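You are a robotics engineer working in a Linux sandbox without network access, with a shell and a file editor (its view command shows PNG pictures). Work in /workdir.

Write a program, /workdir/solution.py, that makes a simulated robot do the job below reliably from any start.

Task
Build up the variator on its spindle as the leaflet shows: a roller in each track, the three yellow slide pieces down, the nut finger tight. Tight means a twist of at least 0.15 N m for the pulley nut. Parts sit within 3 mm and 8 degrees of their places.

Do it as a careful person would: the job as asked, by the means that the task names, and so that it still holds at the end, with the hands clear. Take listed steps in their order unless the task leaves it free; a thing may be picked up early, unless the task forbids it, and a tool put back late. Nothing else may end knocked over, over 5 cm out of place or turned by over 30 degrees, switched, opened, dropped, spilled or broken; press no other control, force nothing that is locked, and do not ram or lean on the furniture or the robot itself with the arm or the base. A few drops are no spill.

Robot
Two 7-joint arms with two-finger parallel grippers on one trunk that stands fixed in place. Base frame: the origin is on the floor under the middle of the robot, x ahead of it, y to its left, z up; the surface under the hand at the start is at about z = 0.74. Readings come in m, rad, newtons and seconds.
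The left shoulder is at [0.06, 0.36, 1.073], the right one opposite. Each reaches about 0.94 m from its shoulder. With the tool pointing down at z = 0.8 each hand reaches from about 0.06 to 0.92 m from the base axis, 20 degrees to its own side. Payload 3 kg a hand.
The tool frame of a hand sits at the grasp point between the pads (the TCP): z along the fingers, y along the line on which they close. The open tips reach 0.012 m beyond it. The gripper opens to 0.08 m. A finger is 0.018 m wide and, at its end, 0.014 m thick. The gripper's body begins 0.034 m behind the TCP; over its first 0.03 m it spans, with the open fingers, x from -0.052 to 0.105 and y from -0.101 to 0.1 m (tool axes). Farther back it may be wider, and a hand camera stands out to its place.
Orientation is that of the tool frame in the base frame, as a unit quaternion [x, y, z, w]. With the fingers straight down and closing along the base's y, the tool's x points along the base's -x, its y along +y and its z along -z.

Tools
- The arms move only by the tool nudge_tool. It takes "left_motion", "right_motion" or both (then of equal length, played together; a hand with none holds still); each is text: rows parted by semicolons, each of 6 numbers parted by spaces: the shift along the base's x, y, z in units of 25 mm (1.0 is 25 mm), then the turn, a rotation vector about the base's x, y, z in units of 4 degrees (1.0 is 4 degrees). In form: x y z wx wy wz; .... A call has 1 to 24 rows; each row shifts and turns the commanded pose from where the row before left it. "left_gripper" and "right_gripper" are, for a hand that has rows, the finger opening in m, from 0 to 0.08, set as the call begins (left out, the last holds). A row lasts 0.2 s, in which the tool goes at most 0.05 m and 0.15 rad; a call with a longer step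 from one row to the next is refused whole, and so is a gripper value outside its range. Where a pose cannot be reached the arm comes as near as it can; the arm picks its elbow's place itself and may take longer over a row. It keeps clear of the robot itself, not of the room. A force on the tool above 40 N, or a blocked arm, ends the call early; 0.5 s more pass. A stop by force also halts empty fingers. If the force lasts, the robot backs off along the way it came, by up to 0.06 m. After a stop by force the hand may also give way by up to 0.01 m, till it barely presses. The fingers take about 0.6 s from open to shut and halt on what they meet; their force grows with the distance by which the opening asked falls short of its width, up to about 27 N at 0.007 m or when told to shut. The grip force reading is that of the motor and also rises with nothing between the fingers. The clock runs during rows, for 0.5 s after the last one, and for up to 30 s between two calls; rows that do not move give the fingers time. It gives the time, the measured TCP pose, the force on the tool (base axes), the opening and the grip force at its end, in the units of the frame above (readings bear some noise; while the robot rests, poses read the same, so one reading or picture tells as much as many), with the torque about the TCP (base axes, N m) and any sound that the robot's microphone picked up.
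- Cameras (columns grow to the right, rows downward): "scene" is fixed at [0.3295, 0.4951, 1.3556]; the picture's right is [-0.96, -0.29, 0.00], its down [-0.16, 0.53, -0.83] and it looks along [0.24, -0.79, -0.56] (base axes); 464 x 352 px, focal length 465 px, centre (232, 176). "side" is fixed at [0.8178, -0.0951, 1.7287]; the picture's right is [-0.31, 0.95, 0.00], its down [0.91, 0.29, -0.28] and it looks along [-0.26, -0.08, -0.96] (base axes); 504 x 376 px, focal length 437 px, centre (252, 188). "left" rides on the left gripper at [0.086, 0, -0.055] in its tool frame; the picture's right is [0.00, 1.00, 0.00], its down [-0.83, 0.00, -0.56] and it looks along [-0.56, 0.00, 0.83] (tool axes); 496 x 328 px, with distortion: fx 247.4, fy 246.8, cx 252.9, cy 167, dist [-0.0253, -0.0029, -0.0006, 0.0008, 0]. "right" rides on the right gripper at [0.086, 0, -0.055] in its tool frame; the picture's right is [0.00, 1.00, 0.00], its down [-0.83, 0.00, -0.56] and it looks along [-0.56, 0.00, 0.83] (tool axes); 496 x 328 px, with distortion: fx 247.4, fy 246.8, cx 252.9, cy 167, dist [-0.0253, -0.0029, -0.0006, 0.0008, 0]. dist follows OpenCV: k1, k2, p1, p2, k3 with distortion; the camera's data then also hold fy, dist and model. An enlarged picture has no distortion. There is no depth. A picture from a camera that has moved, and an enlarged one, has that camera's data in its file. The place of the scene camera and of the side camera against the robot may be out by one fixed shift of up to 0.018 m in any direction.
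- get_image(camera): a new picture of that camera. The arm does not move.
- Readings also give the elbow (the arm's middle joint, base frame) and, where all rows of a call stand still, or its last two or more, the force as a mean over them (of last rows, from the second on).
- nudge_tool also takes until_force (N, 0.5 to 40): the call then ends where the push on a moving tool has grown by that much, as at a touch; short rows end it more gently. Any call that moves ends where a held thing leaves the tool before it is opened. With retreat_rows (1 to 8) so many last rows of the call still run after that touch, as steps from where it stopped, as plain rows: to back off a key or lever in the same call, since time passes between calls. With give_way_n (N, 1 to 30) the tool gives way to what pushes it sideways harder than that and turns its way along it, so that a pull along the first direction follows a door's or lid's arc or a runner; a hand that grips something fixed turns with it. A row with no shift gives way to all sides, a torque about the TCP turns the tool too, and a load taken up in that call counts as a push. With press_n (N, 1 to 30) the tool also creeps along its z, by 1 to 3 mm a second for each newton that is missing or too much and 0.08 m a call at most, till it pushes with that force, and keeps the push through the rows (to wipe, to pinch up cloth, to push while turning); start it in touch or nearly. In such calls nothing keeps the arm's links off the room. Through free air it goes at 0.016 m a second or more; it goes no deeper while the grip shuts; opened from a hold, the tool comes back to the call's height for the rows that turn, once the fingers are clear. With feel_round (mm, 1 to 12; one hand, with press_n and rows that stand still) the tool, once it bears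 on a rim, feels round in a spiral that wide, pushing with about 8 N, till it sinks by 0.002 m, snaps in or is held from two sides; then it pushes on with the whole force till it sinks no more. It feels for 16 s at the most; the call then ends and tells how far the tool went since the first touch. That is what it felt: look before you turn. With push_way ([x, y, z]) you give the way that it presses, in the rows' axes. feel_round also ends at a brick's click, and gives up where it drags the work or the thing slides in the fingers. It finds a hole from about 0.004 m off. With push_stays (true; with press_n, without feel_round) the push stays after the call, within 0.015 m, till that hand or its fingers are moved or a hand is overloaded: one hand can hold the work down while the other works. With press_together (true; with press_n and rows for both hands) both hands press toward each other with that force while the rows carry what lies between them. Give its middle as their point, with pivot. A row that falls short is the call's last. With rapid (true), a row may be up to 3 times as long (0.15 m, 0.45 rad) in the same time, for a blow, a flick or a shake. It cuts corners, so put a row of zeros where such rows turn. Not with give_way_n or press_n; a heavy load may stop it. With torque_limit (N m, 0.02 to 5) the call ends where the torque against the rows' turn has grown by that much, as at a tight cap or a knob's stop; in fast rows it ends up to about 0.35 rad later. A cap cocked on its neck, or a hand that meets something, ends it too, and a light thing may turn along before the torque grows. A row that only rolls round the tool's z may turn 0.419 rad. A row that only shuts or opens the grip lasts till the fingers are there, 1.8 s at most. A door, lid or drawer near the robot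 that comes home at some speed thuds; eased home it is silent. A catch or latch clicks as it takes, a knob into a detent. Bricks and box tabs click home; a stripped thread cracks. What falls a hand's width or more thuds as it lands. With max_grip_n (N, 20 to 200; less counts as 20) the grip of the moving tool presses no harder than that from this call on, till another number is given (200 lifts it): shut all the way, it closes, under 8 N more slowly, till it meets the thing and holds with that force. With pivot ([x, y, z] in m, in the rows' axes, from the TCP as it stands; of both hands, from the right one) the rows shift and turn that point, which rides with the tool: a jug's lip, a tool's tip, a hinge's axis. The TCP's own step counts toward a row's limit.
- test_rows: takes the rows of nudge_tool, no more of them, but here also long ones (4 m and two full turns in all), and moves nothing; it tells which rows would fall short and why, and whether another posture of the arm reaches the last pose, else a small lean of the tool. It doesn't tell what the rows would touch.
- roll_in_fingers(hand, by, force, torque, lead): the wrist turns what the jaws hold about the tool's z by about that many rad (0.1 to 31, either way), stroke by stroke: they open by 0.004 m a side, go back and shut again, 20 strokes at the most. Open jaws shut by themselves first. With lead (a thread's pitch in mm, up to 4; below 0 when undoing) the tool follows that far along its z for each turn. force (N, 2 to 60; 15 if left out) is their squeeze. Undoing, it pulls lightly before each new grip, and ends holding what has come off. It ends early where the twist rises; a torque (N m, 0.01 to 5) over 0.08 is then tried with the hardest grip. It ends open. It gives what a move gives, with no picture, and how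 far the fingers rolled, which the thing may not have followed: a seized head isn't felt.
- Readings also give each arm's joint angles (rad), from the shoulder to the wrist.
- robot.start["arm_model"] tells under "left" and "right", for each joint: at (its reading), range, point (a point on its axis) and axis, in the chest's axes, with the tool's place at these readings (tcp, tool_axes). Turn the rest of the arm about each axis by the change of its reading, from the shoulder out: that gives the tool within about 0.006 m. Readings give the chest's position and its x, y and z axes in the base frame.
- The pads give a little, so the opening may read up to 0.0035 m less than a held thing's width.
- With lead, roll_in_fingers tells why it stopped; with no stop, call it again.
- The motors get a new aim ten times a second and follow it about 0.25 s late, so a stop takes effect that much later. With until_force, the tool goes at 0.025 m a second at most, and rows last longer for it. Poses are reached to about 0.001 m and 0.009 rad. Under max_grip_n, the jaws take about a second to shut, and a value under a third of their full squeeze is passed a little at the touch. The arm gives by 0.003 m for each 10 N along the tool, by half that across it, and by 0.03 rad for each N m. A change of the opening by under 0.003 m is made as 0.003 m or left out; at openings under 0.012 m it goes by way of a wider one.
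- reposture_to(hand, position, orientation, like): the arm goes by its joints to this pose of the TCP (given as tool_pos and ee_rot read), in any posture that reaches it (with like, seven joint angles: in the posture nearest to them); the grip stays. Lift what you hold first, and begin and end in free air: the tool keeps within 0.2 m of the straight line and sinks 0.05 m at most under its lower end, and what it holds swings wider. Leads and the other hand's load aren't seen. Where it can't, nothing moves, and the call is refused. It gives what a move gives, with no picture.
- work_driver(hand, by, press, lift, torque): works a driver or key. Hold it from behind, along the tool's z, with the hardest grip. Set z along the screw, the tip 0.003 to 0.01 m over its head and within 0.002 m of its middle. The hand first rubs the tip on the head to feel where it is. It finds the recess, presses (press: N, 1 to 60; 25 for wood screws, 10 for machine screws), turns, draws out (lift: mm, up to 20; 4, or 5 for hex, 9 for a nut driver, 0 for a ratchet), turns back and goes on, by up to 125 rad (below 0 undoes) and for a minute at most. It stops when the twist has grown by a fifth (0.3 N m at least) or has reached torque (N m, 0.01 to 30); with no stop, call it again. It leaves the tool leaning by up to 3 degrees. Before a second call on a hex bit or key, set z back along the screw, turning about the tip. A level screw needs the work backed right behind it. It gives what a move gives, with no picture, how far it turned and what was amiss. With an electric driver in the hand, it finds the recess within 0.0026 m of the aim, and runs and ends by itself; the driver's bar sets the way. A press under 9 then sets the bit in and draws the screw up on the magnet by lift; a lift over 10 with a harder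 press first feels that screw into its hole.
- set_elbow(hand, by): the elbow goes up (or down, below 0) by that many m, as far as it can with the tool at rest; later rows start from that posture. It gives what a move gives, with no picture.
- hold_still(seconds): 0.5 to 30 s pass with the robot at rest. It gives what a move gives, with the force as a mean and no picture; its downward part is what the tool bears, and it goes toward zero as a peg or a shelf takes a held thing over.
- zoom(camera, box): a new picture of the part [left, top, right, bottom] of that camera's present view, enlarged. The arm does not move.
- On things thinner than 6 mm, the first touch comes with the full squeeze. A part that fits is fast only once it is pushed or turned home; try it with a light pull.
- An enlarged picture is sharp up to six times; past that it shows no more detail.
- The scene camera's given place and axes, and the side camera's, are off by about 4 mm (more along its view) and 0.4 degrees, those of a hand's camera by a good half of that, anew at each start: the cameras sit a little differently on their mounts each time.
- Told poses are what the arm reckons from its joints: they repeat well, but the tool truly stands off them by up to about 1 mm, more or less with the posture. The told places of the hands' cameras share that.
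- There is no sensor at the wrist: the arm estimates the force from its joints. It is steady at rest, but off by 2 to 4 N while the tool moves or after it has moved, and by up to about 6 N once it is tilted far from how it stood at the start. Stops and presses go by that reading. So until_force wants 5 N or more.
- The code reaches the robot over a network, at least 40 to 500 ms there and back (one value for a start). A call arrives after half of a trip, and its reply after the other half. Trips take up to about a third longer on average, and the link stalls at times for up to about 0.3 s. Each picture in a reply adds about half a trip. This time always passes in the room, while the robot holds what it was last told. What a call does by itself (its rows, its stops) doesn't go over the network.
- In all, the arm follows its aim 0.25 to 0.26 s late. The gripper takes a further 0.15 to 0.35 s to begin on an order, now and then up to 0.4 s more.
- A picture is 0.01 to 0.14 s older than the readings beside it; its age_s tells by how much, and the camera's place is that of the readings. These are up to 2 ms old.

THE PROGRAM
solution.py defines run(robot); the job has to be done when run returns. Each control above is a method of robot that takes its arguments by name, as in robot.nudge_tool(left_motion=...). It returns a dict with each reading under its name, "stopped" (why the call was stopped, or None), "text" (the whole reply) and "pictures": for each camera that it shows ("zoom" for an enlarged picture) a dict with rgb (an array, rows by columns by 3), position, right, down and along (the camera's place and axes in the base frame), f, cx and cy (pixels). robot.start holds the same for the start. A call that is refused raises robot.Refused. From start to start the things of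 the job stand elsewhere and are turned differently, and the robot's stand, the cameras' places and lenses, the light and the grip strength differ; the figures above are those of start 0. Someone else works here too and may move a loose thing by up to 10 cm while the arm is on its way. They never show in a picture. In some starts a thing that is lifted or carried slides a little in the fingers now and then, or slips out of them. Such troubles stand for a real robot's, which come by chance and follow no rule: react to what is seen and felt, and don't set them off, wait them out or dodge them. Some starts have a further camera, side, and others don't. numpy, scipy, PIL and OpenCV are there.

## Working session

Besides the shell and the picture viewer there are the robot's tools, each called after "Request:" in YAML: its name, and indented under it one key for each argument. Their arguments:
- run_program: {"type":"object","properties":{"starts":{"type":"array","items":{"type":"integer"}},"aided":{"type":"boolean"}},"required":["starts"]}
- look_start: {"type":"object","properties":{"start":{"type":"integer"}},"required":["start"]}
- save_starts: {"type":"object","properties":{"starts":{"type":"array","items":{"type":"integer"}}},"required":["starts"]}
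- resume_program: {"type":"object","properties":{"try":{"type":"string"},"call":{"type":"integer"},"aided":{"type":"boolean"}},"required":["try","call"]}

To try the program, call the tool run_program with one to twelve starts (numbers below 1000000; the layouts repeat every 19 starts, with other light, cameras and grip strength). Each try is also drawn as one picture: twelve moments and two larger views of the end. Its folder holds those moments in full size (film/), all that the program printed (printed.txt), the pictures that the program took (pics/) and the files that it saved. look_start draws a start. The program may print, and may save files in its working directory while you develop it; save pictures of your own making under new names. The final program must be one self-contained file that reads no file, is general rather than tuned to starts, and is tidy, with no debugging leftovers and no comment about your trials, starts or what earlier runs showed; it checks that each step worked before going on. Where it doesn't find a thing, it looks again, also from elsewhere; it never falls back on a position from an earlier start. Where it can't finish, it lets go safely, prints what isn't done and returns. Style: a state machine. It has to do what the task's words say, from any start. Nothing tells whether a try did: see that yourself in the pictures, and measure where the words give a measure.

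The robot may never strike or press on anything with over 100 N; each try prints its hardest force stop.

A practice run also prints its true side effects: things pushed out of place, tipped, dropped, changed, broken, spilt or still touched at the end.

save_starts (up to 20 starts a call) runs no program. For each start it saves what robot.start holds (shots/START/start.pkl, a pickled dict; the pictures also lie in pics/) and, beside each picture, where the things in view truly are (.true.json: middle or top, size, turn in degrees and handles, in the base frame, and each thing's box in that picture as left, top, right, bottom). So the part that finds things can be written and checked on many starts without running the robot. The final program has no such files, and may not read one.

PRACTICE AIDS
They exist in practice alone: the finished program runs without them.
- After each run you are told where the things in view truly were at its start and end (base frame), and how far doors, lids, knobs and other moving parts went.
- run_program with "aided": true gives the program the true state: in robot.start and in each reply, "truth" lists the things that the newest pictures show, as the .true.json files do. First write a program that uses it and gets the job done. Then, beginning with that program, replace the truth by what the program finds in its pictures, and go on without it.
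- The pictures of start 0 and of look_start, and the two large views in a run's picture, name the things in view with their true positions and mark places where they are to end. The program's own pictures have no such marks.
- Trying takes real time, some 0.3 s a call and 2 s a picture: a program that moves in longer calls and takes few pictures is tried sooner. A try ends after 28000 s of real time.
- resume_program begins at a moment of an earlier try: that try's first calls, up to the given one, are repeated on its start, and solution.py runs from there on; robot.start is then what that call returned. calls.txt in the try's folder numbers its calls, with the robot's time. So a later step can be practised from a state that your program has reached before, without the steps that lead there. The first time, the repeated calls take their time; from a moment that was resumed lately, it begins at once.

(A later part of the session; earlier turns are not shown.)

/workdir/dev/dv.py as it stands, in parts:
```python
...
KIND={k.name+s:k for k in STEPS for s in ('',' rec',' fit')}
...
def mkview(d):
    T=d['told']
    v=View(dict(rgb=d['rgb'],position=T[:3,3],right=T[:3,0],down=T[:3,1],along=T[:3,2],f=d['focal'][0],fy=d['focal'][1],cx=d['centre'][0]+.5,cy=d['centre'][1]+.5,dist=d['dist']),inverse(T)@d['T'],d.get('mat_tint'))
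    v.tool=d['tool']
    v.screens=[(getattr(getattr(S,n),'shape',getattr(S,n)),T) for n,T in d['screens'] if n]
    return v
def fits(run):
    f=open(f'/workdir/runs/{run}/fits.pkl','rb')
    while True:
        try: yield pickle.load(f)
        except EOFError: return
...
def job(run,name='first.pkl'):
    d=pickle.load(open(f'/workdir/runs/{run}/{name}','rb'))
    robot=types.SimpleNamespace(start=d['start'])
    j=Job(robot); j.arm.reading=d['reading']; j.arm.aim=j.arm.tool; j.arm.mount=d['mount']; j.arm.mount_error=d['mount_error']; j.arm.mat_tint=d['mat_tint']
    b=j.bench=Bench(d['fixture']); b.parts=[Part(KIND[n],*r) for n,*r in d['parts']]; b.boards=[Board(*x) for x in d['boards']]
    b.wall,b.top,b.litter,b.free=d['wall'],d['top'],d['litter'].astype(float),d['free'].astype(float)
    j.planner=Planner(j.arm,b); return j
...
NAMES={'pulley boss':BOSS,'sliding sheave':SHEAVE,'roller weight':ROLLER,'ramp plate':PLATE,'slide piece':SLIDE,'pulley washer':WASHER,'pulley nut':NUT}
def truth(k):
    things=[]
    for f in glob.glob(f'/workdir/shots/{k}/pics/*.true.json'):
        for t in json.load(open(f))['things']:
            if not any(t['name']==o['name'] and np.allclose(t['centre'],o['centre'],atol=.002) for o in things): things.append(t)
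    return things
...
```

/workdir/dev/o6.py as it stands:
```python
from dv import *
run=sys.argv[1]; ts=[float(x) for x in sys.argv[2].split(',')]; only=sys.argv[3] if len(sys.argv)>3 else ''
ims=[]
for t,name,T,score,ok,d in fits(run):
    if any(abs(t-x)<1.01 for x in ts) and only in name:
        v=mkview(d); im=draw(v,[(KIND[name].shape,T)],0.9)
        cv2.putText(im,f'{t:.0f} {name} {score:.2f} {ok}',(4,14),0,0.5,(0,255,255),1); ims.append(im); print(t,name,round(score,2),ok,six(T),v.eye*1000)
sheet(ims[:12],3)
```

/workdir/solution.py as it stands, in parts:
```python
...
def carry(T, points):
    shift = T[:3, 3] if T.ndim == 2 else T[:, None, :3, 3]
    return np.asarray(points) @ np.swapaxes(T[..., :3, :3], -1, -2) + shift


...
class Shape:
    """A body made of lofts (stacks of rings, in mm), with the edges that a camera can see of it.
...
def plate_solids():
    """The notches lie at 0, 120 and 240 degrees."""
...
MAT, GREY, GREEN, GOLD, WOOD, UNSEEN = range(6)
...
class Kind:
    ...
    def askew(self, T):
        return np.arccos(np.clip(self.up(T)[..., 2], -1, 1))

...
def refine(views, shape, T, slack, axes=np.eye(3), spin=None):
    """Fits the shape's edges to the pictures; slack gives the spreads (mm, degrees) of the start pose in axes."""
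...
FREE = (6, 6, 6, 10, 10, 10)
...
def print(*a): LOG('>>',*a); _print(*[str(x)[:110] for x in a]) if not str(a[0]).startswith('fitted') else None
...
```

Request:
run_program:
  starts: [0,1]

```text
start 0: the program ran to its end; ended at 1050 s after 627 calls; force stops 0; side effects: none; picture: runs/026_start0/film.png
truly, at the start (base frame, m): pulley boss middle [0.536, -0.164, 0.755], turned -128.0 degrees; sliding sheave middle [0.694, -0.342, 0.76], turned -125.0 degrees; roller weight middle [0.762, -0.122, 0.749], turned -148.0 degrees; roller weight middle [0.757, -0.016, 0.749], turned -145.0 degrees; roller weight middle [0.832, 0.016, 0.749], turned 113.0 degrees; roller weight middle [0.509, -0.063, 0.749], turned -89.0 degrees; roller weight middle [0.488, 0.022, 0.749], turned 47.0 degrees; roller weight middle [0.712, -0.143, 0.749], turned -82.0 degrees; ramp plate middle [0.512, -0.415, 0.753], turned 12.0 degrees; slide piece middle [0.561, -0.083, 0.748], turned 138.0 degrees; slide piece middle [0.447, -0.186, 0.748], turned -133.0 degrees; slide piece middle [0.54, 0.039, 0.748], turned 37.0 degrees; pulley washer middle [0.771, -0.163, 0.747], turned -85.0 degrees; pulley nut middle [0.549, -0.223, 0.747], turned -29.0 degrees; steel plate middle [0.49, 0.117, 0.751], turned -90.0 degrees; release bearing middle [0.49, 0.227, 0.745], turned -90.0 degrees
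truly, at the end (base frame, m): pulley boss middle [0.633, -0.185, 0.785], turned -139.0 degrees; sliding sheave middle [0.633, -0.185, 0.79], turned -89.0 degrees; roller weight middle [0.609, -0.199, 0.79], turned -149.0 degrees; roller weight middle [0.658, -0.198, 0.79], turned 151.0 degrees; roller weight middle [0.633, -0.213, 0.79], turned -89.0 degrees; roller weight middle [0.634, -0.156, 0.79], turned -89.0 degrees; roller weight middle [0.658, -0.171, 0.79], turned 31.0 degrees; roller weight middle [0.609, -0.171, 0.79], turned -29.0 degrees; ramp plate middle [0.633, -0.185, 0.807], turned 150.0 degrees; slide piece middle [0.655, -0.223, 0.804], turned -59.0 degrees; slide piece middle [0.589, -0.185, 0.804], turned -180.0 degrees; slide piece middle [0.655, -0.147, 0.804], turned 60.0 degrees; pulley washer middle [0.632, -0.185, 0.815], turned -64.0 degrees; pulley nut middle [0.633, -0.185, 0.823], turned -12.0 degrees; leaflet middle [0.904, -0.232, 0.873], turned -90.0 degrees; steel plate middle [0.615, 0.117, 0.751], turned -90.0 degrees
set the roller aside
set the roller aside
set the washer aside
take: the nut is not between the fingers
set the nut aside
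take: the part left the fingers
tightened the nut
inspect: the slide piece no longer sits right
inspect: the slide piece no longer sits right
inspect: the washer no longer sits right
approach: the washer is not where it was
approach: the washer is not where it was
not fitted: washer

start 1: the program ran to its end; ended at 1026 s after 629 calls; force stops 0; side effects: none; picture: runs/026_start1/film.png
truly, at the start (base frame, m): pulley boss middle [0.56, -0.129, 0.755], turned 164.0 degrees; sliding sheave middle [0.736, -0.396, 0.76], turned 99.0 degrees; roller weight middle [0.549, -0.3, 0.749], turned 146.0 degrees; roller weight middle [0.856, -0.445, 0.749], turned 58.0 degrees; roller weight middle [0.865, -0.221, 0.749], turned 33.0 degrees; roller weight middle [0.619, -0.183, 0.749], turned -141.0 degrees; roller weight middle [0.55, -0.224, 0.749], turned 158.0 degrees; roller weight middle [0.834, -0.173, 0.749], turned 100.0 degrees; ramp plate middle [0.551, -0.407, 0.757], turned -122.0 degrees; slide piece middle [0.616, -0.297, 0.748], turned 12.0 degrees; slide piece middle [0.738, -0.29, 0.748], turned -52.0 degrees; slide piece middle [0.603, -0.218, 0.748], turned 167.0 degrees; pulley washer middle [0.765, -0.155, 0.741], turned -71.0 degrees; pulley nut middle [0.854, -0.321, 0.747], turned -42.0 degrees; steel plate middle [0.54, 0.067, 0.751], turned -90.0 degrees; release bearing middle [0.54, 0.177, 0.745], turned -90.0 degrees
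truly, at the end (base frame, m): pulley boss middle [0.683, -0.235, 0.785], turned 125.0 degrees; sliding sheave middle [0.683, -0.235, 0.79], turned -88.0 degrees; roller weight middle [0.684, -0.263, 0.79], turned 93.0 degrees; roller weight middle [0.658, -0.221, 0.79], turned 152.0 degrees; roller weight middle [0.707, -0.22, 0.79], turned 34.0 degrees; roller weight middle [0.659, -0.25, 0.79], turned 32.0 degrees; roller weight middle [0.708, -0.248, 0.79], turned 152.0 degrees; roller weight middle [0.682, -0.207, 0.79], turned 92.0 degrees; ramp plate middle [0.683, -0.235, 0.807], turned 152.0 degrees; slide piece middle [0.704, -0.196, 0.804], turned 62.0 degrees; slide piece middle [0.706, -0.272, 0.804], turned -58.0 degrees; slide piece middle [0.639, -0.236, 0.804], turned -178.0 degrees; pulley washer middle [0.683, -0.235, 0.815], turned 74.0 degrees; pulley nut middle [0.683, -0.235, 0.823], turned -42.0 degrees; steel plate middle [0.665, 0.067, 0.751], turned -90.0 degrees; leaflet middle [1.006, -0.29, 0.873], turned -91.0 degrees
set the roller aside
set the slide piece aside
check: the roller does not sit right
fit: the roller sits 2.1 mm and 0 degrees off in the fingers
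set the roller aside
set the roller aside
the slide piece stopped 3.5 mm above its seat
the slide piece stopped 3.5 mm above its seat
set the slide piece aside
set the slide piece aside
tightened the nut
inspect: the slide piece no longer sits right
inspect: the slide piece no longer sits right
inspect: the slide piece no longer sits right
inspect: the washer no longer sits right
approach: the washer is not where it was
not fitted: washer
```

```bash
cd /workdir; awk '$1>=500' runs/026_start0/log.txt | grep -v looks | cut -c1-190 | sed 's/  */ /g' | tail -95
```

```text
 501 65 in hand True 0.73 [-0.9 -0. -0.1 0.4 -0.7 0.3]
 501 65 sheave 0.42 [-0.3 0.9 61.3]
 510 65 let go at [-0.3 0.1 -2.7 0.2 -0.1 0.2]
 510 65 sits slide piece True 0.83 [ 0.2 -0.1 -0.8 1.2 -0.1]
 510 65 >> fitted the slide piece
 510 65 choose approach ('washer', 70, 'fetch', [773.0, -162.0, 754.0], 'yaw', -157, 'lean', 20)
 517 66 approach take [ 770.7 -163.6 747.6 -9.7 21.8 -2.3] False ('washer', 65, 'fetch', [771.0, -162.0, 758.0], 'yaw', 8, 'lean', 12)
 528 66 in hand True 0.65 [-1.1 0.6 0.9 0.4 -0.2 -0.1]
 532 66 taken 26.4
 532 66 in hand True 0.72 [-1.8 -0.3 1.4 -0.5 0.7 0.1]
 543 67 let go at [-1.3 0.1 -0.7 4.8 7.3 0. ]
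 543 67 >> set the washer aside
 543 67 choose approach ('washer', 0, 'direct', [673.0, -335.0, 753.0], 'yaw', -30, 'lean', 0)
 544 67 approach take [ 672. -334.2 740. -0. 0. 164.7] True ('washer', 0, 'direct', [672.0, -334.0, 753.0], 'yaw', -31, 'lean', 0)
 553 67 in hand True 0.73 [-0.4 0.1 -0.7 0. -0.8 -0. ]
 557 67 taken 26.7
 563 68 in hand True 0.59 [-0.1 -0. -1. -0. 0.7 0. ]
 573 68 creep True [ 0.8 0.1 3.7 0.3 -0.3 0. ] [0.4 0.4 0.5]
 576 68 let go at [-0.4 0.3 1. 0.2 0.2 0. ]
 576 68 sits washer True 0.75 [-0.6 0.2 1.1 1.9 -0.2]
 576 68 >> fitted the washer
 576 68 choose approach ('nut', 55, 'fetch', [549.0, -222.0, 757.0], 'yaw', -179, 'lean', 10)
 582 70 approach take [ 547.9 -223.1 740. 0. 0. 0.9] True ('nut', 51, 'fetch', [548.0, -223.0, 757.0], 'yaw', -179, 'lean', 10)
 590 70 in hand True 0.4 [-3. 0.3 1.5 2.8 5.9 0.3]
 590 70 >> take: the nut is not between the fingers
 605 73 survey [] [('nut', 549, -222, 747, 1, 0, 0.71)]
 605 73 choose approach ('nut', 56, 'fetch', [549.0, -222.0, 757.0], 'yaw', -179, 'lean', 10)
 612 74 approach take [ 548.1 -223.1 740. 0. 0. 0.8] True ('nut', 51, 'fetch', [548.0, -223.0, 757.0], 'yaw', -179, 'lean', 10)
 620 75 in hand True 0.67 [-0.2 0.3 -0.7 1. 4.4 -1.5]
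 624 75 taken 18.6
 624 75 in hand True 0.72 [ 0.3 0.2 -1. -0.2 -0.6 -0.1]
 630 75 creep True [ 0.2 -0.2 4.1 0.1 -0.1 0.1] [-1.9 0.2 -0.3]
 633 75 let go at [-0.3 0. 1.1 0. -0.2 -0. ]
 633 75 >> set the nut aside
 633 75 choose approach ('nut', 4, 'direct', [493.0, -245.0, 756.0], 'yaw', 75, 'lean', 0)
 637 76 approach take [ 493.5 -243. 740. 0. -0. 15.5] True ('nut', 0, 'direct', [493.0, -243.0, 756.0], 'yaw', 76, 'lean', 0)
 644 76 in hand True 0.76 [ 0.9 -0.3 -1.2 -0. -0.1 -0. ]
 648 76 >> take: the part left the fingers
 658 79 survey [] [('nut', 509, -232, 747, 4, 0, 0.74)]
 658 79 choose approach ('nut', 2, 'direct', [509.0, -232.0, 756.0], 'yaw', 4, 'lean', 0)
 662 80 approach take [ 510.6 -232.6 740. 0. -0. 63.2] True ('nut', 0, 'direct', [511.0, -233.0, 756.0], 'yaw', 3, 'lean', 0)
 670 80 in hand True 0.72 [ 1.1 -0.1 -1.3 -0.1 0. 0.2]
 674 80 taken 18.6
 679 81 in hand True 0.66 [ 0.8 0. -1.5 -0.1 -0.3 0.2]
 686 81 creep True [ 0.4 -0.2 11.6 0.2 0. -0. ] [-0.1 0.2 1.3]
 748 81 roll None 18.33 [ 632.6 -184.8 836.5] 29.8
 748 81 sits nut False 0.73 [-0.5 -0.2 4.5 0.2 -0.7]
 808 81 roll None 15.71 [ 633. -184.9 833.9] 29.8
 808 82 sits nut True 0.7 [-0.6 -0.3 1.1 0.2 -1.6]
 850 82 roll the twist at the wrist rose to the torque asked for 3.63 [ 632.6 -185.1 833.2] 30.4
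 850 83 sits nut True 0.67 [ 0.1 0. 0.8 0.4 18.2]
 882 83 roll the twist at the wrist rose to the torque asked for 1.59 [ 632.6 -185.1 832.9] 30.7
 882 84 sits nut True 0.65 [ 0.1 0. 0.8 0.3 17. ]
 885 84 >> tightened the nut
 885 84 choose inspect 
 885 85 sits ramp plate True 0.72 [-0.8 -0.2 0.2 0.2 -1.9]
 885 86 sheave 0.54 [-0.3 0.9 61.3]
 885 86 sits slide piece True 0.79 [ 1.8 -1.4 -1.7 0.3 -1.2]
 885 86 sits slide piece True 0.79 [ 0.9 0.6 -2.1 0.6 -0.8]
 885 87 sits slide piece False 0.84 [ 0.5 -2.2 -2.6 0.2 -1.2]
 885 87 >> inspect: the slide piece no longer sits right
 901 92 survey [] [('slide', 590, -184, 800, -180, 2, 0.72)]
 901 92 choose press_home 
 912 93 sits slide piece True 0.79 [-1.1 0.3 -0.8 0.7 -1.4]
 912 93 >> fitted the slide piece
 912 93 choose inspect 
 912 94 sits ramp plate True 0.63 [-0.8 1. -0.2 2.1 -0.7]
 912 94 sheave 0.41 [-0.3 0.9 61.3]
 912 95 sits slide piece False 0.83 [ 2.6 -5.6 -3.1 0.9 -1.2]
 912 95 >> inspect: the slide piece no longer sits right
 929 101 survey [] [('slide', 658, -145, 799, 60, 1, 0.76)]
 929 101 choose press_home 
 939 101 creep True [-0. -0.1 1.1 -0.1 -0.1 -0.2] [-0.1 1. 0.5]
 941 102 sits slide piece True 0.88 [-0.2 -2.1 -0.4 1.1 -0.9]
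 941 102 >> fitted the slide piece
 941 102 choose inspect 
 941 103 sits ramp plate True 0.77 [ 0.6 0. -0.5 1.9 -4.6]
 944 103 sheave 0.52 [-0.3 0.9 61.3]
 944 104 sits slide piece True 0.77 [ 0.4 0.9 -1.5 1.8 -2. ]
 944 104 sits slide piece True 0.82 [ 0.7 -2.4 -1.7 0.6 -1.1]
 947 105 sits slide piece True 0.88 [-0.3 -1.9 -0.4 1.4 -1.1]
 947 105 sits washer False 0.42 [-3. 1.5 11.6 4.5 -0.3]
 947 105 >> inspect: the washer no longer sits right
 991 115 survey ['washer'] [('washe', 643, 107, 753, 1, 50, 0.34)]
 991 115 choose approach ('washer', 90, 'fetch', [643.0, 107.0, 762.0], 'yaw', 100, 'lean', 0)
 996 115 >> approach: the washer is not where it was
 1038 126 survey ['washer'] [('washe', 525, 114, 746, 1, 33, 0.32)]
 1038 126 choose approach ('washer', 36, 'direct', [520.0, 113.0, 753.0], 'yaw', -175, 'lean', 33)
 1046 127 >> approach: the washer is not where it was
 1050 127 >> not fitted: washer
```

```bash
cd /workdir/dev; python3 o6.py 026_start0 590,620,644,885,912,947 | cut -c1-120 ; awk '$1>=640 && $1<=650' ../runs/026_start0/trace.txt | cut -c1-330 | sed 's/  */ /g; s/q \[[^]]*\]//'
```

```text
590.4 nut fit 0.4 True [ 545.  -223.5  738.2    3.    -6.     1.2] [ 620.5 -219.8  825.5]
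619.7 nut fit 0.67 True [ 547.8 -223.1  740.6    0.9   -4.5    2.5] [ 621.1 -220.   825.7]
643.8 nut fit 0.76 True [ 493.4 -244.2  741.4    0.2   -0.1   15.6] [ 473.8 -325.3  811.3]
885.1 ramp plate fit 0.72 True [ 632.5 -185.3  800.5    0.3   -0.   179.4] [ 614.9 -267.9  949.5]
885.1 sliding sheave fit 0.55 True [ 632.5 -180.6  770.     0.     0.    62. ] [ 614.9 -267.8  949.3]
885.1 sliding sheave fit 0.54 True [ 631.  -182.4  770.     0.     0.    57.7] [ 614.9 -267.8  949.3]
885.1 slide piece fit 0.79 True [ 655.6 -144.   795.3   -0.    -0.3   60.1] [ 614.9 -267.9  949.3]
885.1 slide piece fit 0.79 True [ 656.3 -221.7  794.9    0.5   -0.4  -59.4] [ 614.9 -267.9  949.3]
885.1 slide piece fit 0.84 True [ 587.8 -182.5  794.4    0.3    0.2 -179.9] [ 614.9 -267.8  949.3]
911.8 slide piece fit 0.79 True [ 589.4 -184.9  796.2    0.5    1.   179.9] [ 504.  -188.7  939.7]
911.8 ramp plate fit 0.63 True [ 631.4 -184.7  800.1   -3.2   -0.2 -179.3] [ 504.1 -188.7  939.5]
911.8 sliding sheave fit 0.46 True [ 635.6 -183.9  770.     0.     0.    61.3] [ 504.1 -188.7  939.6]
911.8 sliding sheave fit 0.41 True [ 635.8 -182.3  770.     0.     0.    57.7] [ 504.1 -188.7  939.6]
911.8 slide piece fit 0.83 True [ 659.6 -145.3  793.9   -0.7   -0.7   60.1] [ 504.1 -188.7  939.6]
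947.4 slide piece fit 0.88 True [ 655.  -146.1  796.6   -0.6    1.4   60.2] [ 615.8 -214.6  923.1]
947.4 washer fit 0.42 True [ 629.9 -186.5  825.6   -2.3    4.    31. ] [ 615.6 -214.3  923. ]
 643.8 r nudge tool [ 493.1 -243.3 755.4] yaw 75 aim-tool [0.4 0.3 0.8 0.2 0.1 0.1] F [0.3 1.7 0. ] gap 28.5  ['until_force'] 
 645.5 r nudge tool [ 493.1 -243.3 755.6] yaw 75 aim-tool [0.4 0.3 0.6 0.2 0.1 0.1] F [0.5 1.3 0. ] gap 18.6  ['right_gripper'] 
 650.0 r nudge tool [ 493. -243.4 816.5] yaw 75 aim-tool [ 0.3 0.1 -0.4 0. 0. 0. ] F [ 0.1 -0.9 -0.9] gap 0.0  [] 
```

View /tmp/m.png

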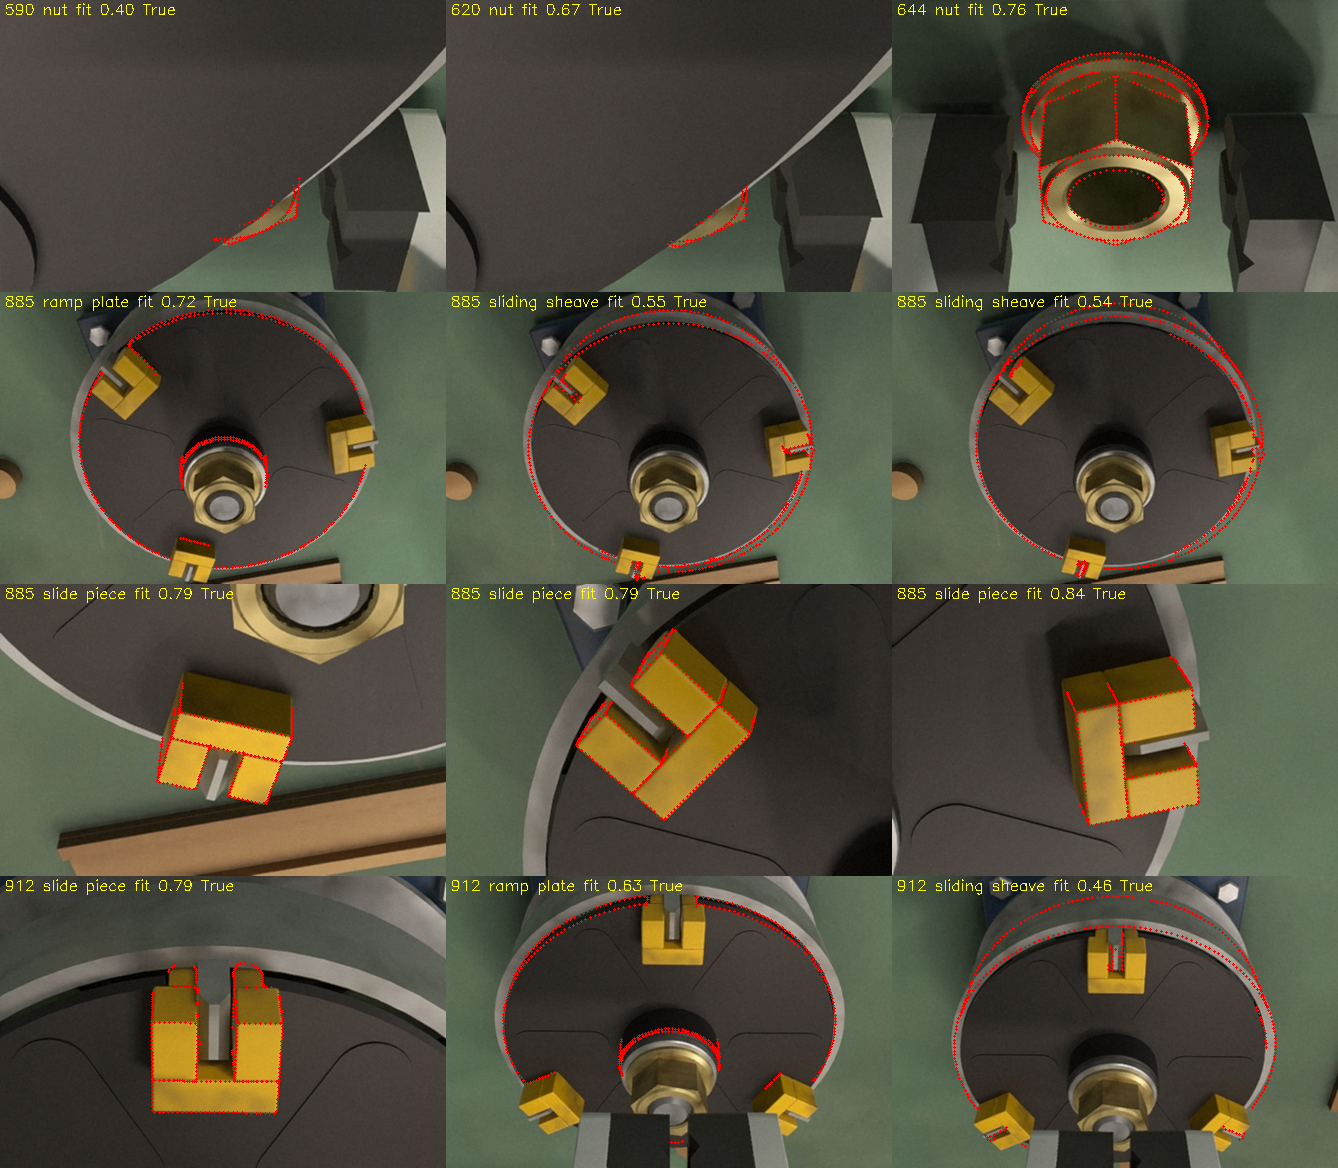

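```bash
cd /workdir; grep -v looks runs/026_start1/log.txt | awk '$1>=130 && $1<=790' | grep -v -E "taken|choose|approach take" | cut -c1-150 | sed 's/  */ /g' | awk 'NR>0' | grep -n -E -B3 -A3 ">> (check|fit:|the slide)|sheave 0|sits (slide|ramp|wash)" | cut -d: -f2- | sed 's/^[0-9]*-//' | awk '$1>=200' | head -110
```

```text
 205 38 in hand True 0.8 [-0.6 0.1 0.2 0.1 -0. 0.2]
 205 39 sheave 0.54 [ 0.7 -0.1 -179.9]
 216 39 let go at [-0.9 -0.4 -2.1 -0.2 0.1 -0.1]
 218 39 sits roller True 0.59 [-1.5 -0.6 -0.5 0.1 -0.1]
 218 39 >> fitted the roller
 229 40 in hand True 0.81 [-0.4 -0.2 -0.4 0.1 -0. 0.1]
 236 40 in hand True 0.78 [-0.6 0.1 -0.1 -0.2 0. -0.1]
 236 41 sheave 0.56 [ -0.2 0.5 -179.7]
 243 41 creep True [ 0.3 -0.6 8.3 0.3 -0.2 0. ] [-0.5 -0.9 1.7]
 246 41 let go at [0. 0.2 4.2 0. 0.4 0. ]
 248 41 sits roller False 0.62 [1.7 2. 0.1 0.1 2.4]
 248 41 >> check: the roller does not sit right
 261 42 sits roller True 0.72 [0. 2.1 0.5 0. 2.2]
 261 42 >> fitted the roller
 271 42 in hand True 0.8 [ 0. 0.4 -0.2 0. 0. 0.3]
 279 43 in hand True 0.74 [-0.1 0.1 -0.5 0.1 0. 0.4]
 279 44 sheave 0.57 [ 0.3 0.5 -177.4]
 286 44 creep True [ 0.8 0.3 8. 0.1 -0.1 0.1] [-0.1 -0.6 1.5]
 288 44 let go at [-0.6 0.4 4.1 0.2 -0.2 -0. ]
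 290 44 sits roller True 0.72 [ 0.7 -0.5 0.6 0.1 0.2]
 290 44 >> fitted the roller
 309 45 in hand True 0.79 [ 0.5 0.1 -2. 0.1 0. 0. ]
 320 46 in hand True 0.73 [ 0.6 0.1 -2. 0.3 0. -0. ]
 320 46 >> fit: the roller sits 2.1 mm and 0 degrees off in the fingers
 322 46 in hand True 0.76 [-0.6 -0. 0.4 -0.3 -0. 0. ]
 328 46 creep True [ 0.2 0. 3.2 0. -0.1 0.2] [-1.2 -1.2 1.7]
 330 46 let go at [-0.8 -0.3 0.3 -0.1 -0. 0. ]
 331 47 approach approach [ 525.6 -145. 748.8 -0. -0. 0.1] True ('roller', 0, 'direct', [523.0, -145.0, 765.0], 'yaw', -180, 'lean', 0)
 339 47 in hand True 0.77 [-0.8 -0.3 -0.5 -0.1 0. -0.1]
 349 48 in hand True 0.79 [-1. 0.1 -0.1 0.7 -0. 0. ]
 349 48 sheave 0.57 [ 0.3 0. -178.2]
 356 48 creep True [0.3 0.3 8.8 0.1 0.2 0.1] [ 0. -0.3 2.4]
 358 48 let go at [-0.1 -0.5 4.9 0.1 0.2 0.1]
 358 49 sits roller True 0.79 [-0.3 0.6 0.2 0.1 2.3]
 358 49 >> fitted the roller
 368 50 in hand True 0.82 [-0.6 0.3 -0.1 0.1 -0. -0. ]
 377 50 in hand True 0.68 [ 0.5 0.1 -1.3 -0.5 0. 0.1]
 377 51 sheave 0.58 [ 0.2 -0. -176.8]
 384 51 creep True [ 0.3 0.3 8.7 -0.1 -0.4 0. ] [0.7 0.3 0.3]
 387 51 let go at [-0.4 -0.2 5.2 -0.2 0.1 -0.1]
 389 51 sits roller True 0.74 [ 0.7 -1.4 0.6 0.1 -1.6]
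 415 53 >> set the roller aside
 426 54 in hand True 0.84 [-0.7 -0.2 -0.1 0.1 -0. 0.3]
 437 54 in hand True 0.75 [-0.4 0.1 -0.1 -0. -0. 0.2]
 437 55 sheave 0.59 [ 0.4 -0.3 -178. ]
 444 55 creep True [ 0.6 0. 8.7 -0. -0.1 -0.1] [0.6 0.1 1.1]
 447 55 let go at [ 0.1 0.1 5.6 -0. -0.1 -0.2]
 449 55 sits roller True 0.63 [ 0.1 -1. 1.8 0.8 0.1]
 449 55 >> fitted the roller
 449 56 sheave 0.64 [ -0.1 0.2 -178.2]
 449 57 sits roller True 0.66 [ 0.5 0.6 -0.2 0.2 0.2]
 449 57 sits roller True 0.64 [ 0.2 -0.5 0.6 0.2 -0.1]
 449 57 sits roller True 0.64 [ 0.7 -0. -0.1 0.3 0. ]
 476 60 in hand True 0.54 [-0.6 0.2 0.3 -0.1 0.2 -0.1]
 484 60 creep True [ 0.3 -0.3 2.9 -0. 0. -0. ] [-0.1 -0.6 1.1]
 487 60 let go at [-0.1 -0. -0.5 -0. -0.1 -0. ]
 489 61 sits ramp plate True 0.59 [ 0.1 -0.5 -0.4 0.1 0.4]
 489 61 >> fitted the ramp plate
 500 62 in hand True 0.74 [-0.3 -0.3 -0.5 0.1 -0.2 -0.1]
 504 63 in hand True 0.65 [-2.3 0.1 0.9 0.1 -0.9 -0.1]
 504 63 sheave 0.58 [ 1.1 -0.2 -178.3]
 511 63 creep True [ 0.3 -0.3 6.5 0.1 -0.1 0.2] [ 0.3 -0.7 2.8]
 511 63 >> the slide piece stopped 3.5 mm above its seat
 513 63 in hand True 0.68 [-0.1 0. 0.1 0. 0.1 0. ]
 513 63 sheave 0.6 [ 0.7 -0.3 -178.3]
 521 63 creep True [ 0.4 0.1 6.5 -0.1 -0.1 0. ] [-0.1 -0.6 2.7]
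 521 63 >> the slide piece stopped 3.5 mm above its seat
 523 63 in hand True 0.68 [ 0.1 -0. -0.1 -0. -0.1 0.1]
 523 64 sheave 0.56 [ 0.5 -0.4 -177.5]
 533 64 let go at [ 0.7 -1.2 -3.6 0. 0.5 -0.4]
 533 64 sits slide piece True 0.81 [-0.1 -0.3 -0. 0.6 -0.3]
 533 64 >> fitted the slide piece
 543 65 in hand True 0.73 [ 0.1 0.3 -0.8 -0. -0. 0.2]
 547 66 in hand True 0.68 [ 0.8 0.1 -1.5 0.2 1.4 0.2]
 557 66 >> set the slide piece aside
 568 67 in hand True 0.74 [-1.2 -0.1 0.2 0.2 -0.4 0. ]
 578 67 in hand True 0.67 [-0.2 0.1 -0.1 0.1 1.4 0.5]
 578 68 sheave 0.53 [ 0.1 0.1 -177.5]
 586 68 let go at [-0.5 -0.1 -2.6 0.1 0. -0. ]
 586 68 sits slide piece True 0.84 [ 0.4 0.1 -0.2 1.3 0.3]
 586 68 >> fitted the slide piece
 602 70 in hand True 0.74 [ 0.4 -0. -0.9 -0.2 -0.9 -0.3]
 606 70 in hand True 0.7 [-0.7 0.4 -0. 0.7 -0.7 0.8]
 616 70 >> set the slide piece aside
 625 72 in hand True 0.73 [-0.7 0.1 0.5 -0.1 -0.1 1. ]
 632 72 in hand True 0.71 [-0.7 0.1 0.7 0.4 0.1 1.2]
 632 72 sheave 0.36 [ 0.1 0.1 -177.5]
 643 72 let go at [ 0.5 -0. -3.4 0.2 -0.1 0.1]
 643 73 sits slide piece True 0.79 [-0.5 0.3 0.1 0.7 -0.2]
 643 73 >> fitted the slide piece
 648 74 approach approach [ 765.8 -155.5 739.7 -0. 0. 0. ] True ('washer', 18, 'direct', [766.0, -155.0, 752.0], 'yaw', -176, 'lean', 0
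 664 74 creep True [-0. 0.1 2.1 0. -0.1 0.2] [0. 0.3 2.1]
 664 74 in hand True 0.76 [-0.6 0.8 -0.8 -0.1 -0.7 0. ]
 677 75 in hand True 0.62 [-1. 0.1 -0.8 0. 0.7 0. ]
 686 75 let go at [-1.1 -0.1 -3.8 0.1 0.1 0. ]
 686 75 sits washer True 0.66 [ 0.4 -0.3 1. 0.2 0.2]
 686 75 >> fitted the washer
 701 77 in hand True 0.74 [-0.2 -0.2 -0.1 0.6 0.1 -0.3]
 708 77 in hand True 0.67 [-0.5 0. -0. 0.4 0.1 -0.1]
```

```bash
cd /workdir; f=$(ls runs/025_start1/pics/*_zoom.png | sort -t/ -k4 -n | tail -1); echo $f; python3 - <<E
import cv2
im=cv2.imread('$f'); cv2.imwrite('/tmp/m.png',cv2.resize(im,None,fx=2.4,fy=2.4,interpolation=cv2.INTER_CUBIC))
E
awk '$1>=495 && $1<=534' runs/026_start1/trace.txt | cut -c1-130 | sed 's/  */ /g; s/q \[.*//' | grep -v "gap 2"; cd dev; python3 o6.py 026_start1 492,493,494,500,504,523 slide >/tmp/o; cat /tmp/o; cd ..; python3 - <<E
import cv2
im=cv2.imread('$f'); cv2.imwrite('/tmp/m2.png',cv2.resize(im,None,fx=2.4,fy=2.4,interpolation=cv2.INTER_CUBIC))
E
```

```text
runs/025_start1/pics/2028_zoom.png
 501.1 r nudge tool [ 646.4 -447.3 760.2] yaw -59 aim-tool [-0. 0.5 0.3 0.2 0. -0. ] F [ 0.4 -0.6 1.7] gap 15.5 
 503.1 r nudge tool [ 645.6 -447.3 789.9] yaw -59 aim-tool [ 0.8 0.5 0.6 0.2 0. -0. ] F [ 0.3 0.1 -1.1] gap 15.5 
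 504.4 r repos tool [ 706.6 -272.4 853.4] yaw -58 aim-tool [ 0. 0. -0.3 -0.1 -0.1 -0.1] F [ 0.6 -0.8 0.3] gap 15.5 
 505.9 r nudge tool [ 706.4 -271.9 853.5] yaw -58 aim-tool [ 0.2 0.7 -0.4 -0.1 0.1 -0.2] F [-0.1 -0.5 0.7] gap 15.5 
 507.6 r nudge tool [ 706.3 -271.5 835.2] yaw -58 aim-tool [ 0.3 0.3 -0.2 -0.1 0.1 -0.2] F [-0.1 -0.6 1.2] gap 15.5 
 509.6 r nudge tool [ 707.2 -271.5 821.5] yaw -58 aim-tool [0. 0. 0. 0. 0. 0.] F [ 0.4 -0.6 2.1] gap 15.5 
 510.9 r nudge tool [ 706.9 -271.5 821.5] yaw -58 aim-tool [0. 0. 0. 0. 0. 0.] F [ 0.3 -0.7 2.8] gap 15.5 
 512.9 r nudge tool [ 705.9 -271.6 853.4] yaw -58 aim-tool [1. 0.1 0.6 0. 0. 0. ] F [ 0. -0.2 -1.4] gap 15.5 
 514.4 r nudge tool [ 704.8 -270.9 852.9] yaw -58 aim-tool [ 0.9 0.3 1.1 -0.2 0.1 -0.2] F [ 0.9 -0.1 -0.8] gap 15.5 
 516.1 r nudge tool [ 705. -270.7 834.2] yaw -59 aim-tool [ 0.7 0.1 0.9 0.2 -0. 0.3] F [ 0. -0.1 0.7] gap 15.5 
 517.0 r nudge tool [ 705. -270.6 834.4] yaw -59 aim-tool [ 1.1 0.2 0.7 0.2 -0. 0.3] F [ 0.1 -0.1 0.8] gap 15.5 
 517.8 r nudge tool [ 705.9 -270.3 834.1] yaw -59 aim-tool [ 0.6 -0.1 1. 0.2 -0. 0.3] F [-0.4 0. 0.9] gap 15.5 
 519.7 r nudge tool [ 706.9 -270.3 821.7] yaw -59 aim-tool [0. 0. 0. 0. 0. 0.] F [ 0.7 -1. 1.7] gap 15.5 
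 521.0 r nudge tool [ 706.9 -270.3 821.6] yaw -58 aim-tool [0. 0. 0. 0. 0. 0.] F [-0.1 -0.6 2.7] gap 15.5 
 523.0 r nudge tool [ 705.2 -270.7 853. ] yaw -58 aim-tool [1.7 0.4 1.1 0. 0. 0. ] F [ 0.3 -0.6 -0.9] gap 15.5 
 524.5 r nudge tool [ 705.6 -271.5 853.4] yaw -58 aim-tool [ 1.3 -0.3 0.7 -0.1 -0.5 0.4] F [ 0.4 -0.6 -1.4] gap 15.5 
 526.1 r nudge tool [ 705.9 -271.8 834.6] yaw -58 aim-tool [ 1. 0. 0.4 -0.1 -0.5 0.4] F [ 0.5 -0.7 0.5] gap 15.5 
 526.9 r nudge tool [ 705.8 -271.9 834.3] yaw -58 aim-tool [ 1.8 0.1 0.7 -0.1 -0.5 0.4] F [ 0.5 -0.8 0.3] gap 15.5 
 527.7 r nudge tool [ 706.9 -271.7 834.2] yaw -58 aim-tool [ 1.5 -0.1 0.8 -0.1 -0.5 0.4] F [0.3 0.1 1.4] gap 15.5 
 529.7 r nudge tool [ 707.7 -272.8 815.4] yaw -58 aim-tool [ 0.7 1. -0.4 -0. -0.5 0.4] F [ 1.8 -2.7 4.2] gap 15.5 
491.8 slide piece rec 0.79 True [ 645.9 -447.2  739.7   -0.     0.   -59.5] [ 600.6 -370.5  877.6]
499.5 slide piece fit 0.74 True [ 645.8 -447.6  740.5   -0.2   -0.2  -59.5] [ 601.8 -373.   815.8]
504.4 slide piece fit 0.65 True [ 707.8 -273.4  832.1   -0.5   -0.6  -58.1] [ 660.5 -198.9  909.1]
523.0 slide piece fit 0.68 True [ 706.5 -271.8  832.    -0.1   -0.2  -58.4] [ 659.5 -197.9  909.8]
```

View /tmp/m2.png

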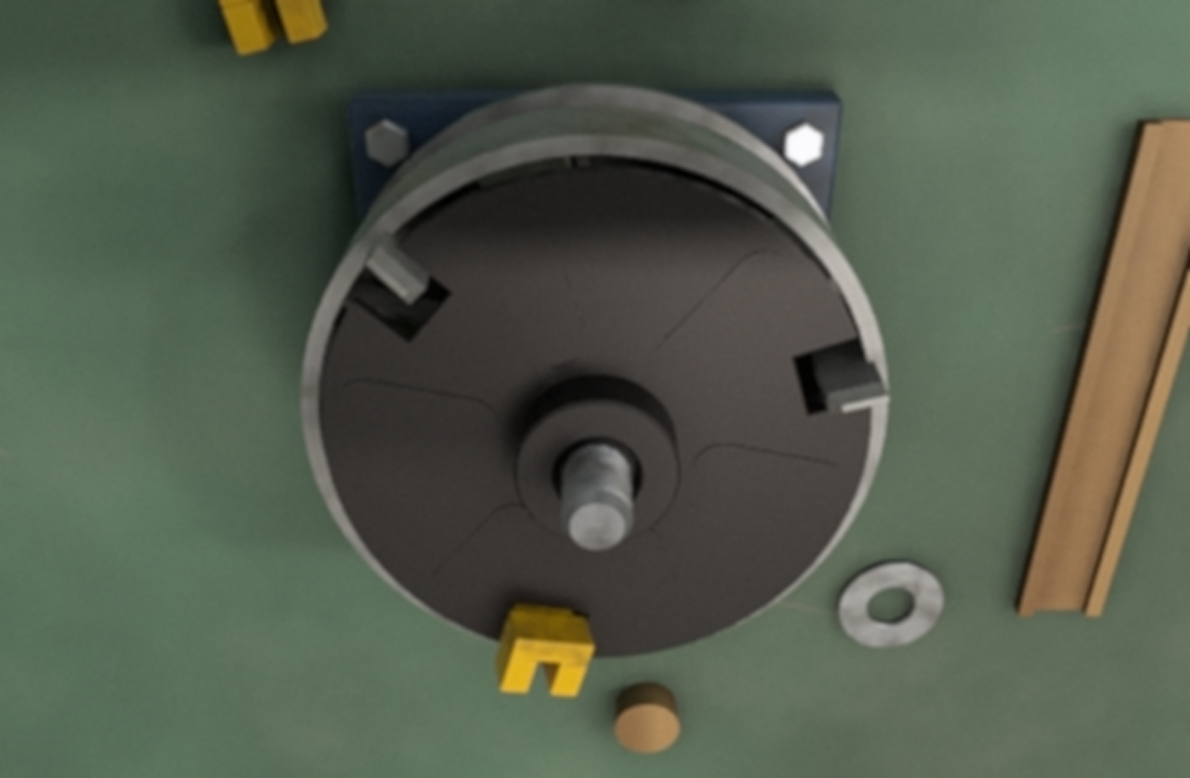

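```bash
cd /workdir; ls -l --time-style=full-iso runs/026_start*/{solution.py,first.pkl,log.txt} runs/026_start*/pics/00[0-9]_zoom.png | awk '{print $7,$9}'; for r in runs/026_start*; do grep -c zoom $r/calls.txt; done; cd dev; cat > o12.py <<'E'
from dv import *
for k in (0,1):
    th=[t for t in truth(k) if t['name'] in NAMES]; A=[];B=[]
    for t,name,T,score,ok,d in fits(f'026_start{k}'):
        kind=KIND[name]
        if name.endswith('rec') and score>.5 and d['T'][2,3]<.93 and abs(carry(T,kind.shape.corners)[:,2].min()-.74)<.0006 and kind.askew(T)<.001:
            m=carry(T,kind.shape.middle); c=[x for x in th if NAMES[x['name']] is kind and np.linalg.norm(np.array(x['centre'])-m)<.003]
            if c:
                e=(m-c[0]['centre'])[:2]*1000; r=m-d['T'][:3,3]; r=r[:2]/-r[2]
                A+=[[1,0,r[0]],[0,1,r[1]]]; B+=list(e)
    x,*_=np.linalg.lstsq(A,B,rcond=None); print(k,len(B)//2,x.round(2).tolist(),np.std(np.array(A)@x-B), job(f'026_start{k}').bench.table)
V=[(mkview(d),T) for r in ('026_start0','026_start1') for t,name,T,score,ok,d in fits(r) if name.startswith('ramp') and score>.5 and d['T'][2,3]<.95 and t<520]
def sol(t,b=0):
    s=plate_solids(); s[0][2:,:,2]=t; s[0][:2,:,2]=b; s[1][1,:,2]=t; s[1][0,:,2]=t-1; return s
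for b,t in ((0,2),(0,2.5),(0,3),(0,3.5),(0,4),(0,4.5),(1,4),(1,3)):
    sh=Shape(sol(t,b),1.2,GREY,.7); print(b,t,np.round([100*refine([v],sh,T,FREE).score for v,T in V]))
E
python3 o12.py
```

```text
22:03:55.706536849 runs/026_start0/first.pkl
22:18:47.762574474 runs/026_start0/log.txt
00:00:00.000000000 runs/026_start0/pics/004_zoom.png
00:00:00.000000000 runs/026_start0/pics/008_zoom.png
22:02:52.787046114 runs/026_start0/solution.py
22:03:48.426409811 runs/026_start1/first.pkl
22:18:21.442573364 runs/026_start1/log.txt
00:00:00.000000000 runs/026_start1/pics/005_zoom.png
00:00:00.000000000 runs/026_start1/pics/008_zoom.png
22:02:52.844809036 runs/026_start1/solution.py
301
248
0 13 [-0.39, 0.05, 1.5] 0.31020289898179126 0.7400112977665576
1 14 [0.46, 0.1, 0.84] 0.24902131658203064 0.7396846366904781
0 2 [59. 53. 63. 58. 53. 49. 53.]
0 2.5 [63. 63. 64. 58. 60. 61. 51.]
0 3 [65. 72. 64. 59. 67. 69. 56.]
0 3.5 [63. 67. 63. 58. 63. 64. 56.]
0 4 [60. 53. 62. 54. 55. 53. 59.]
0 4.5 [55. 51. 61. 51. 51. 48. 57.]
1 4 [60. 60. 61. 56. 51. 59. 59.]
1 3 [62. 67. 59. 58. 63. 63. 48.]
```

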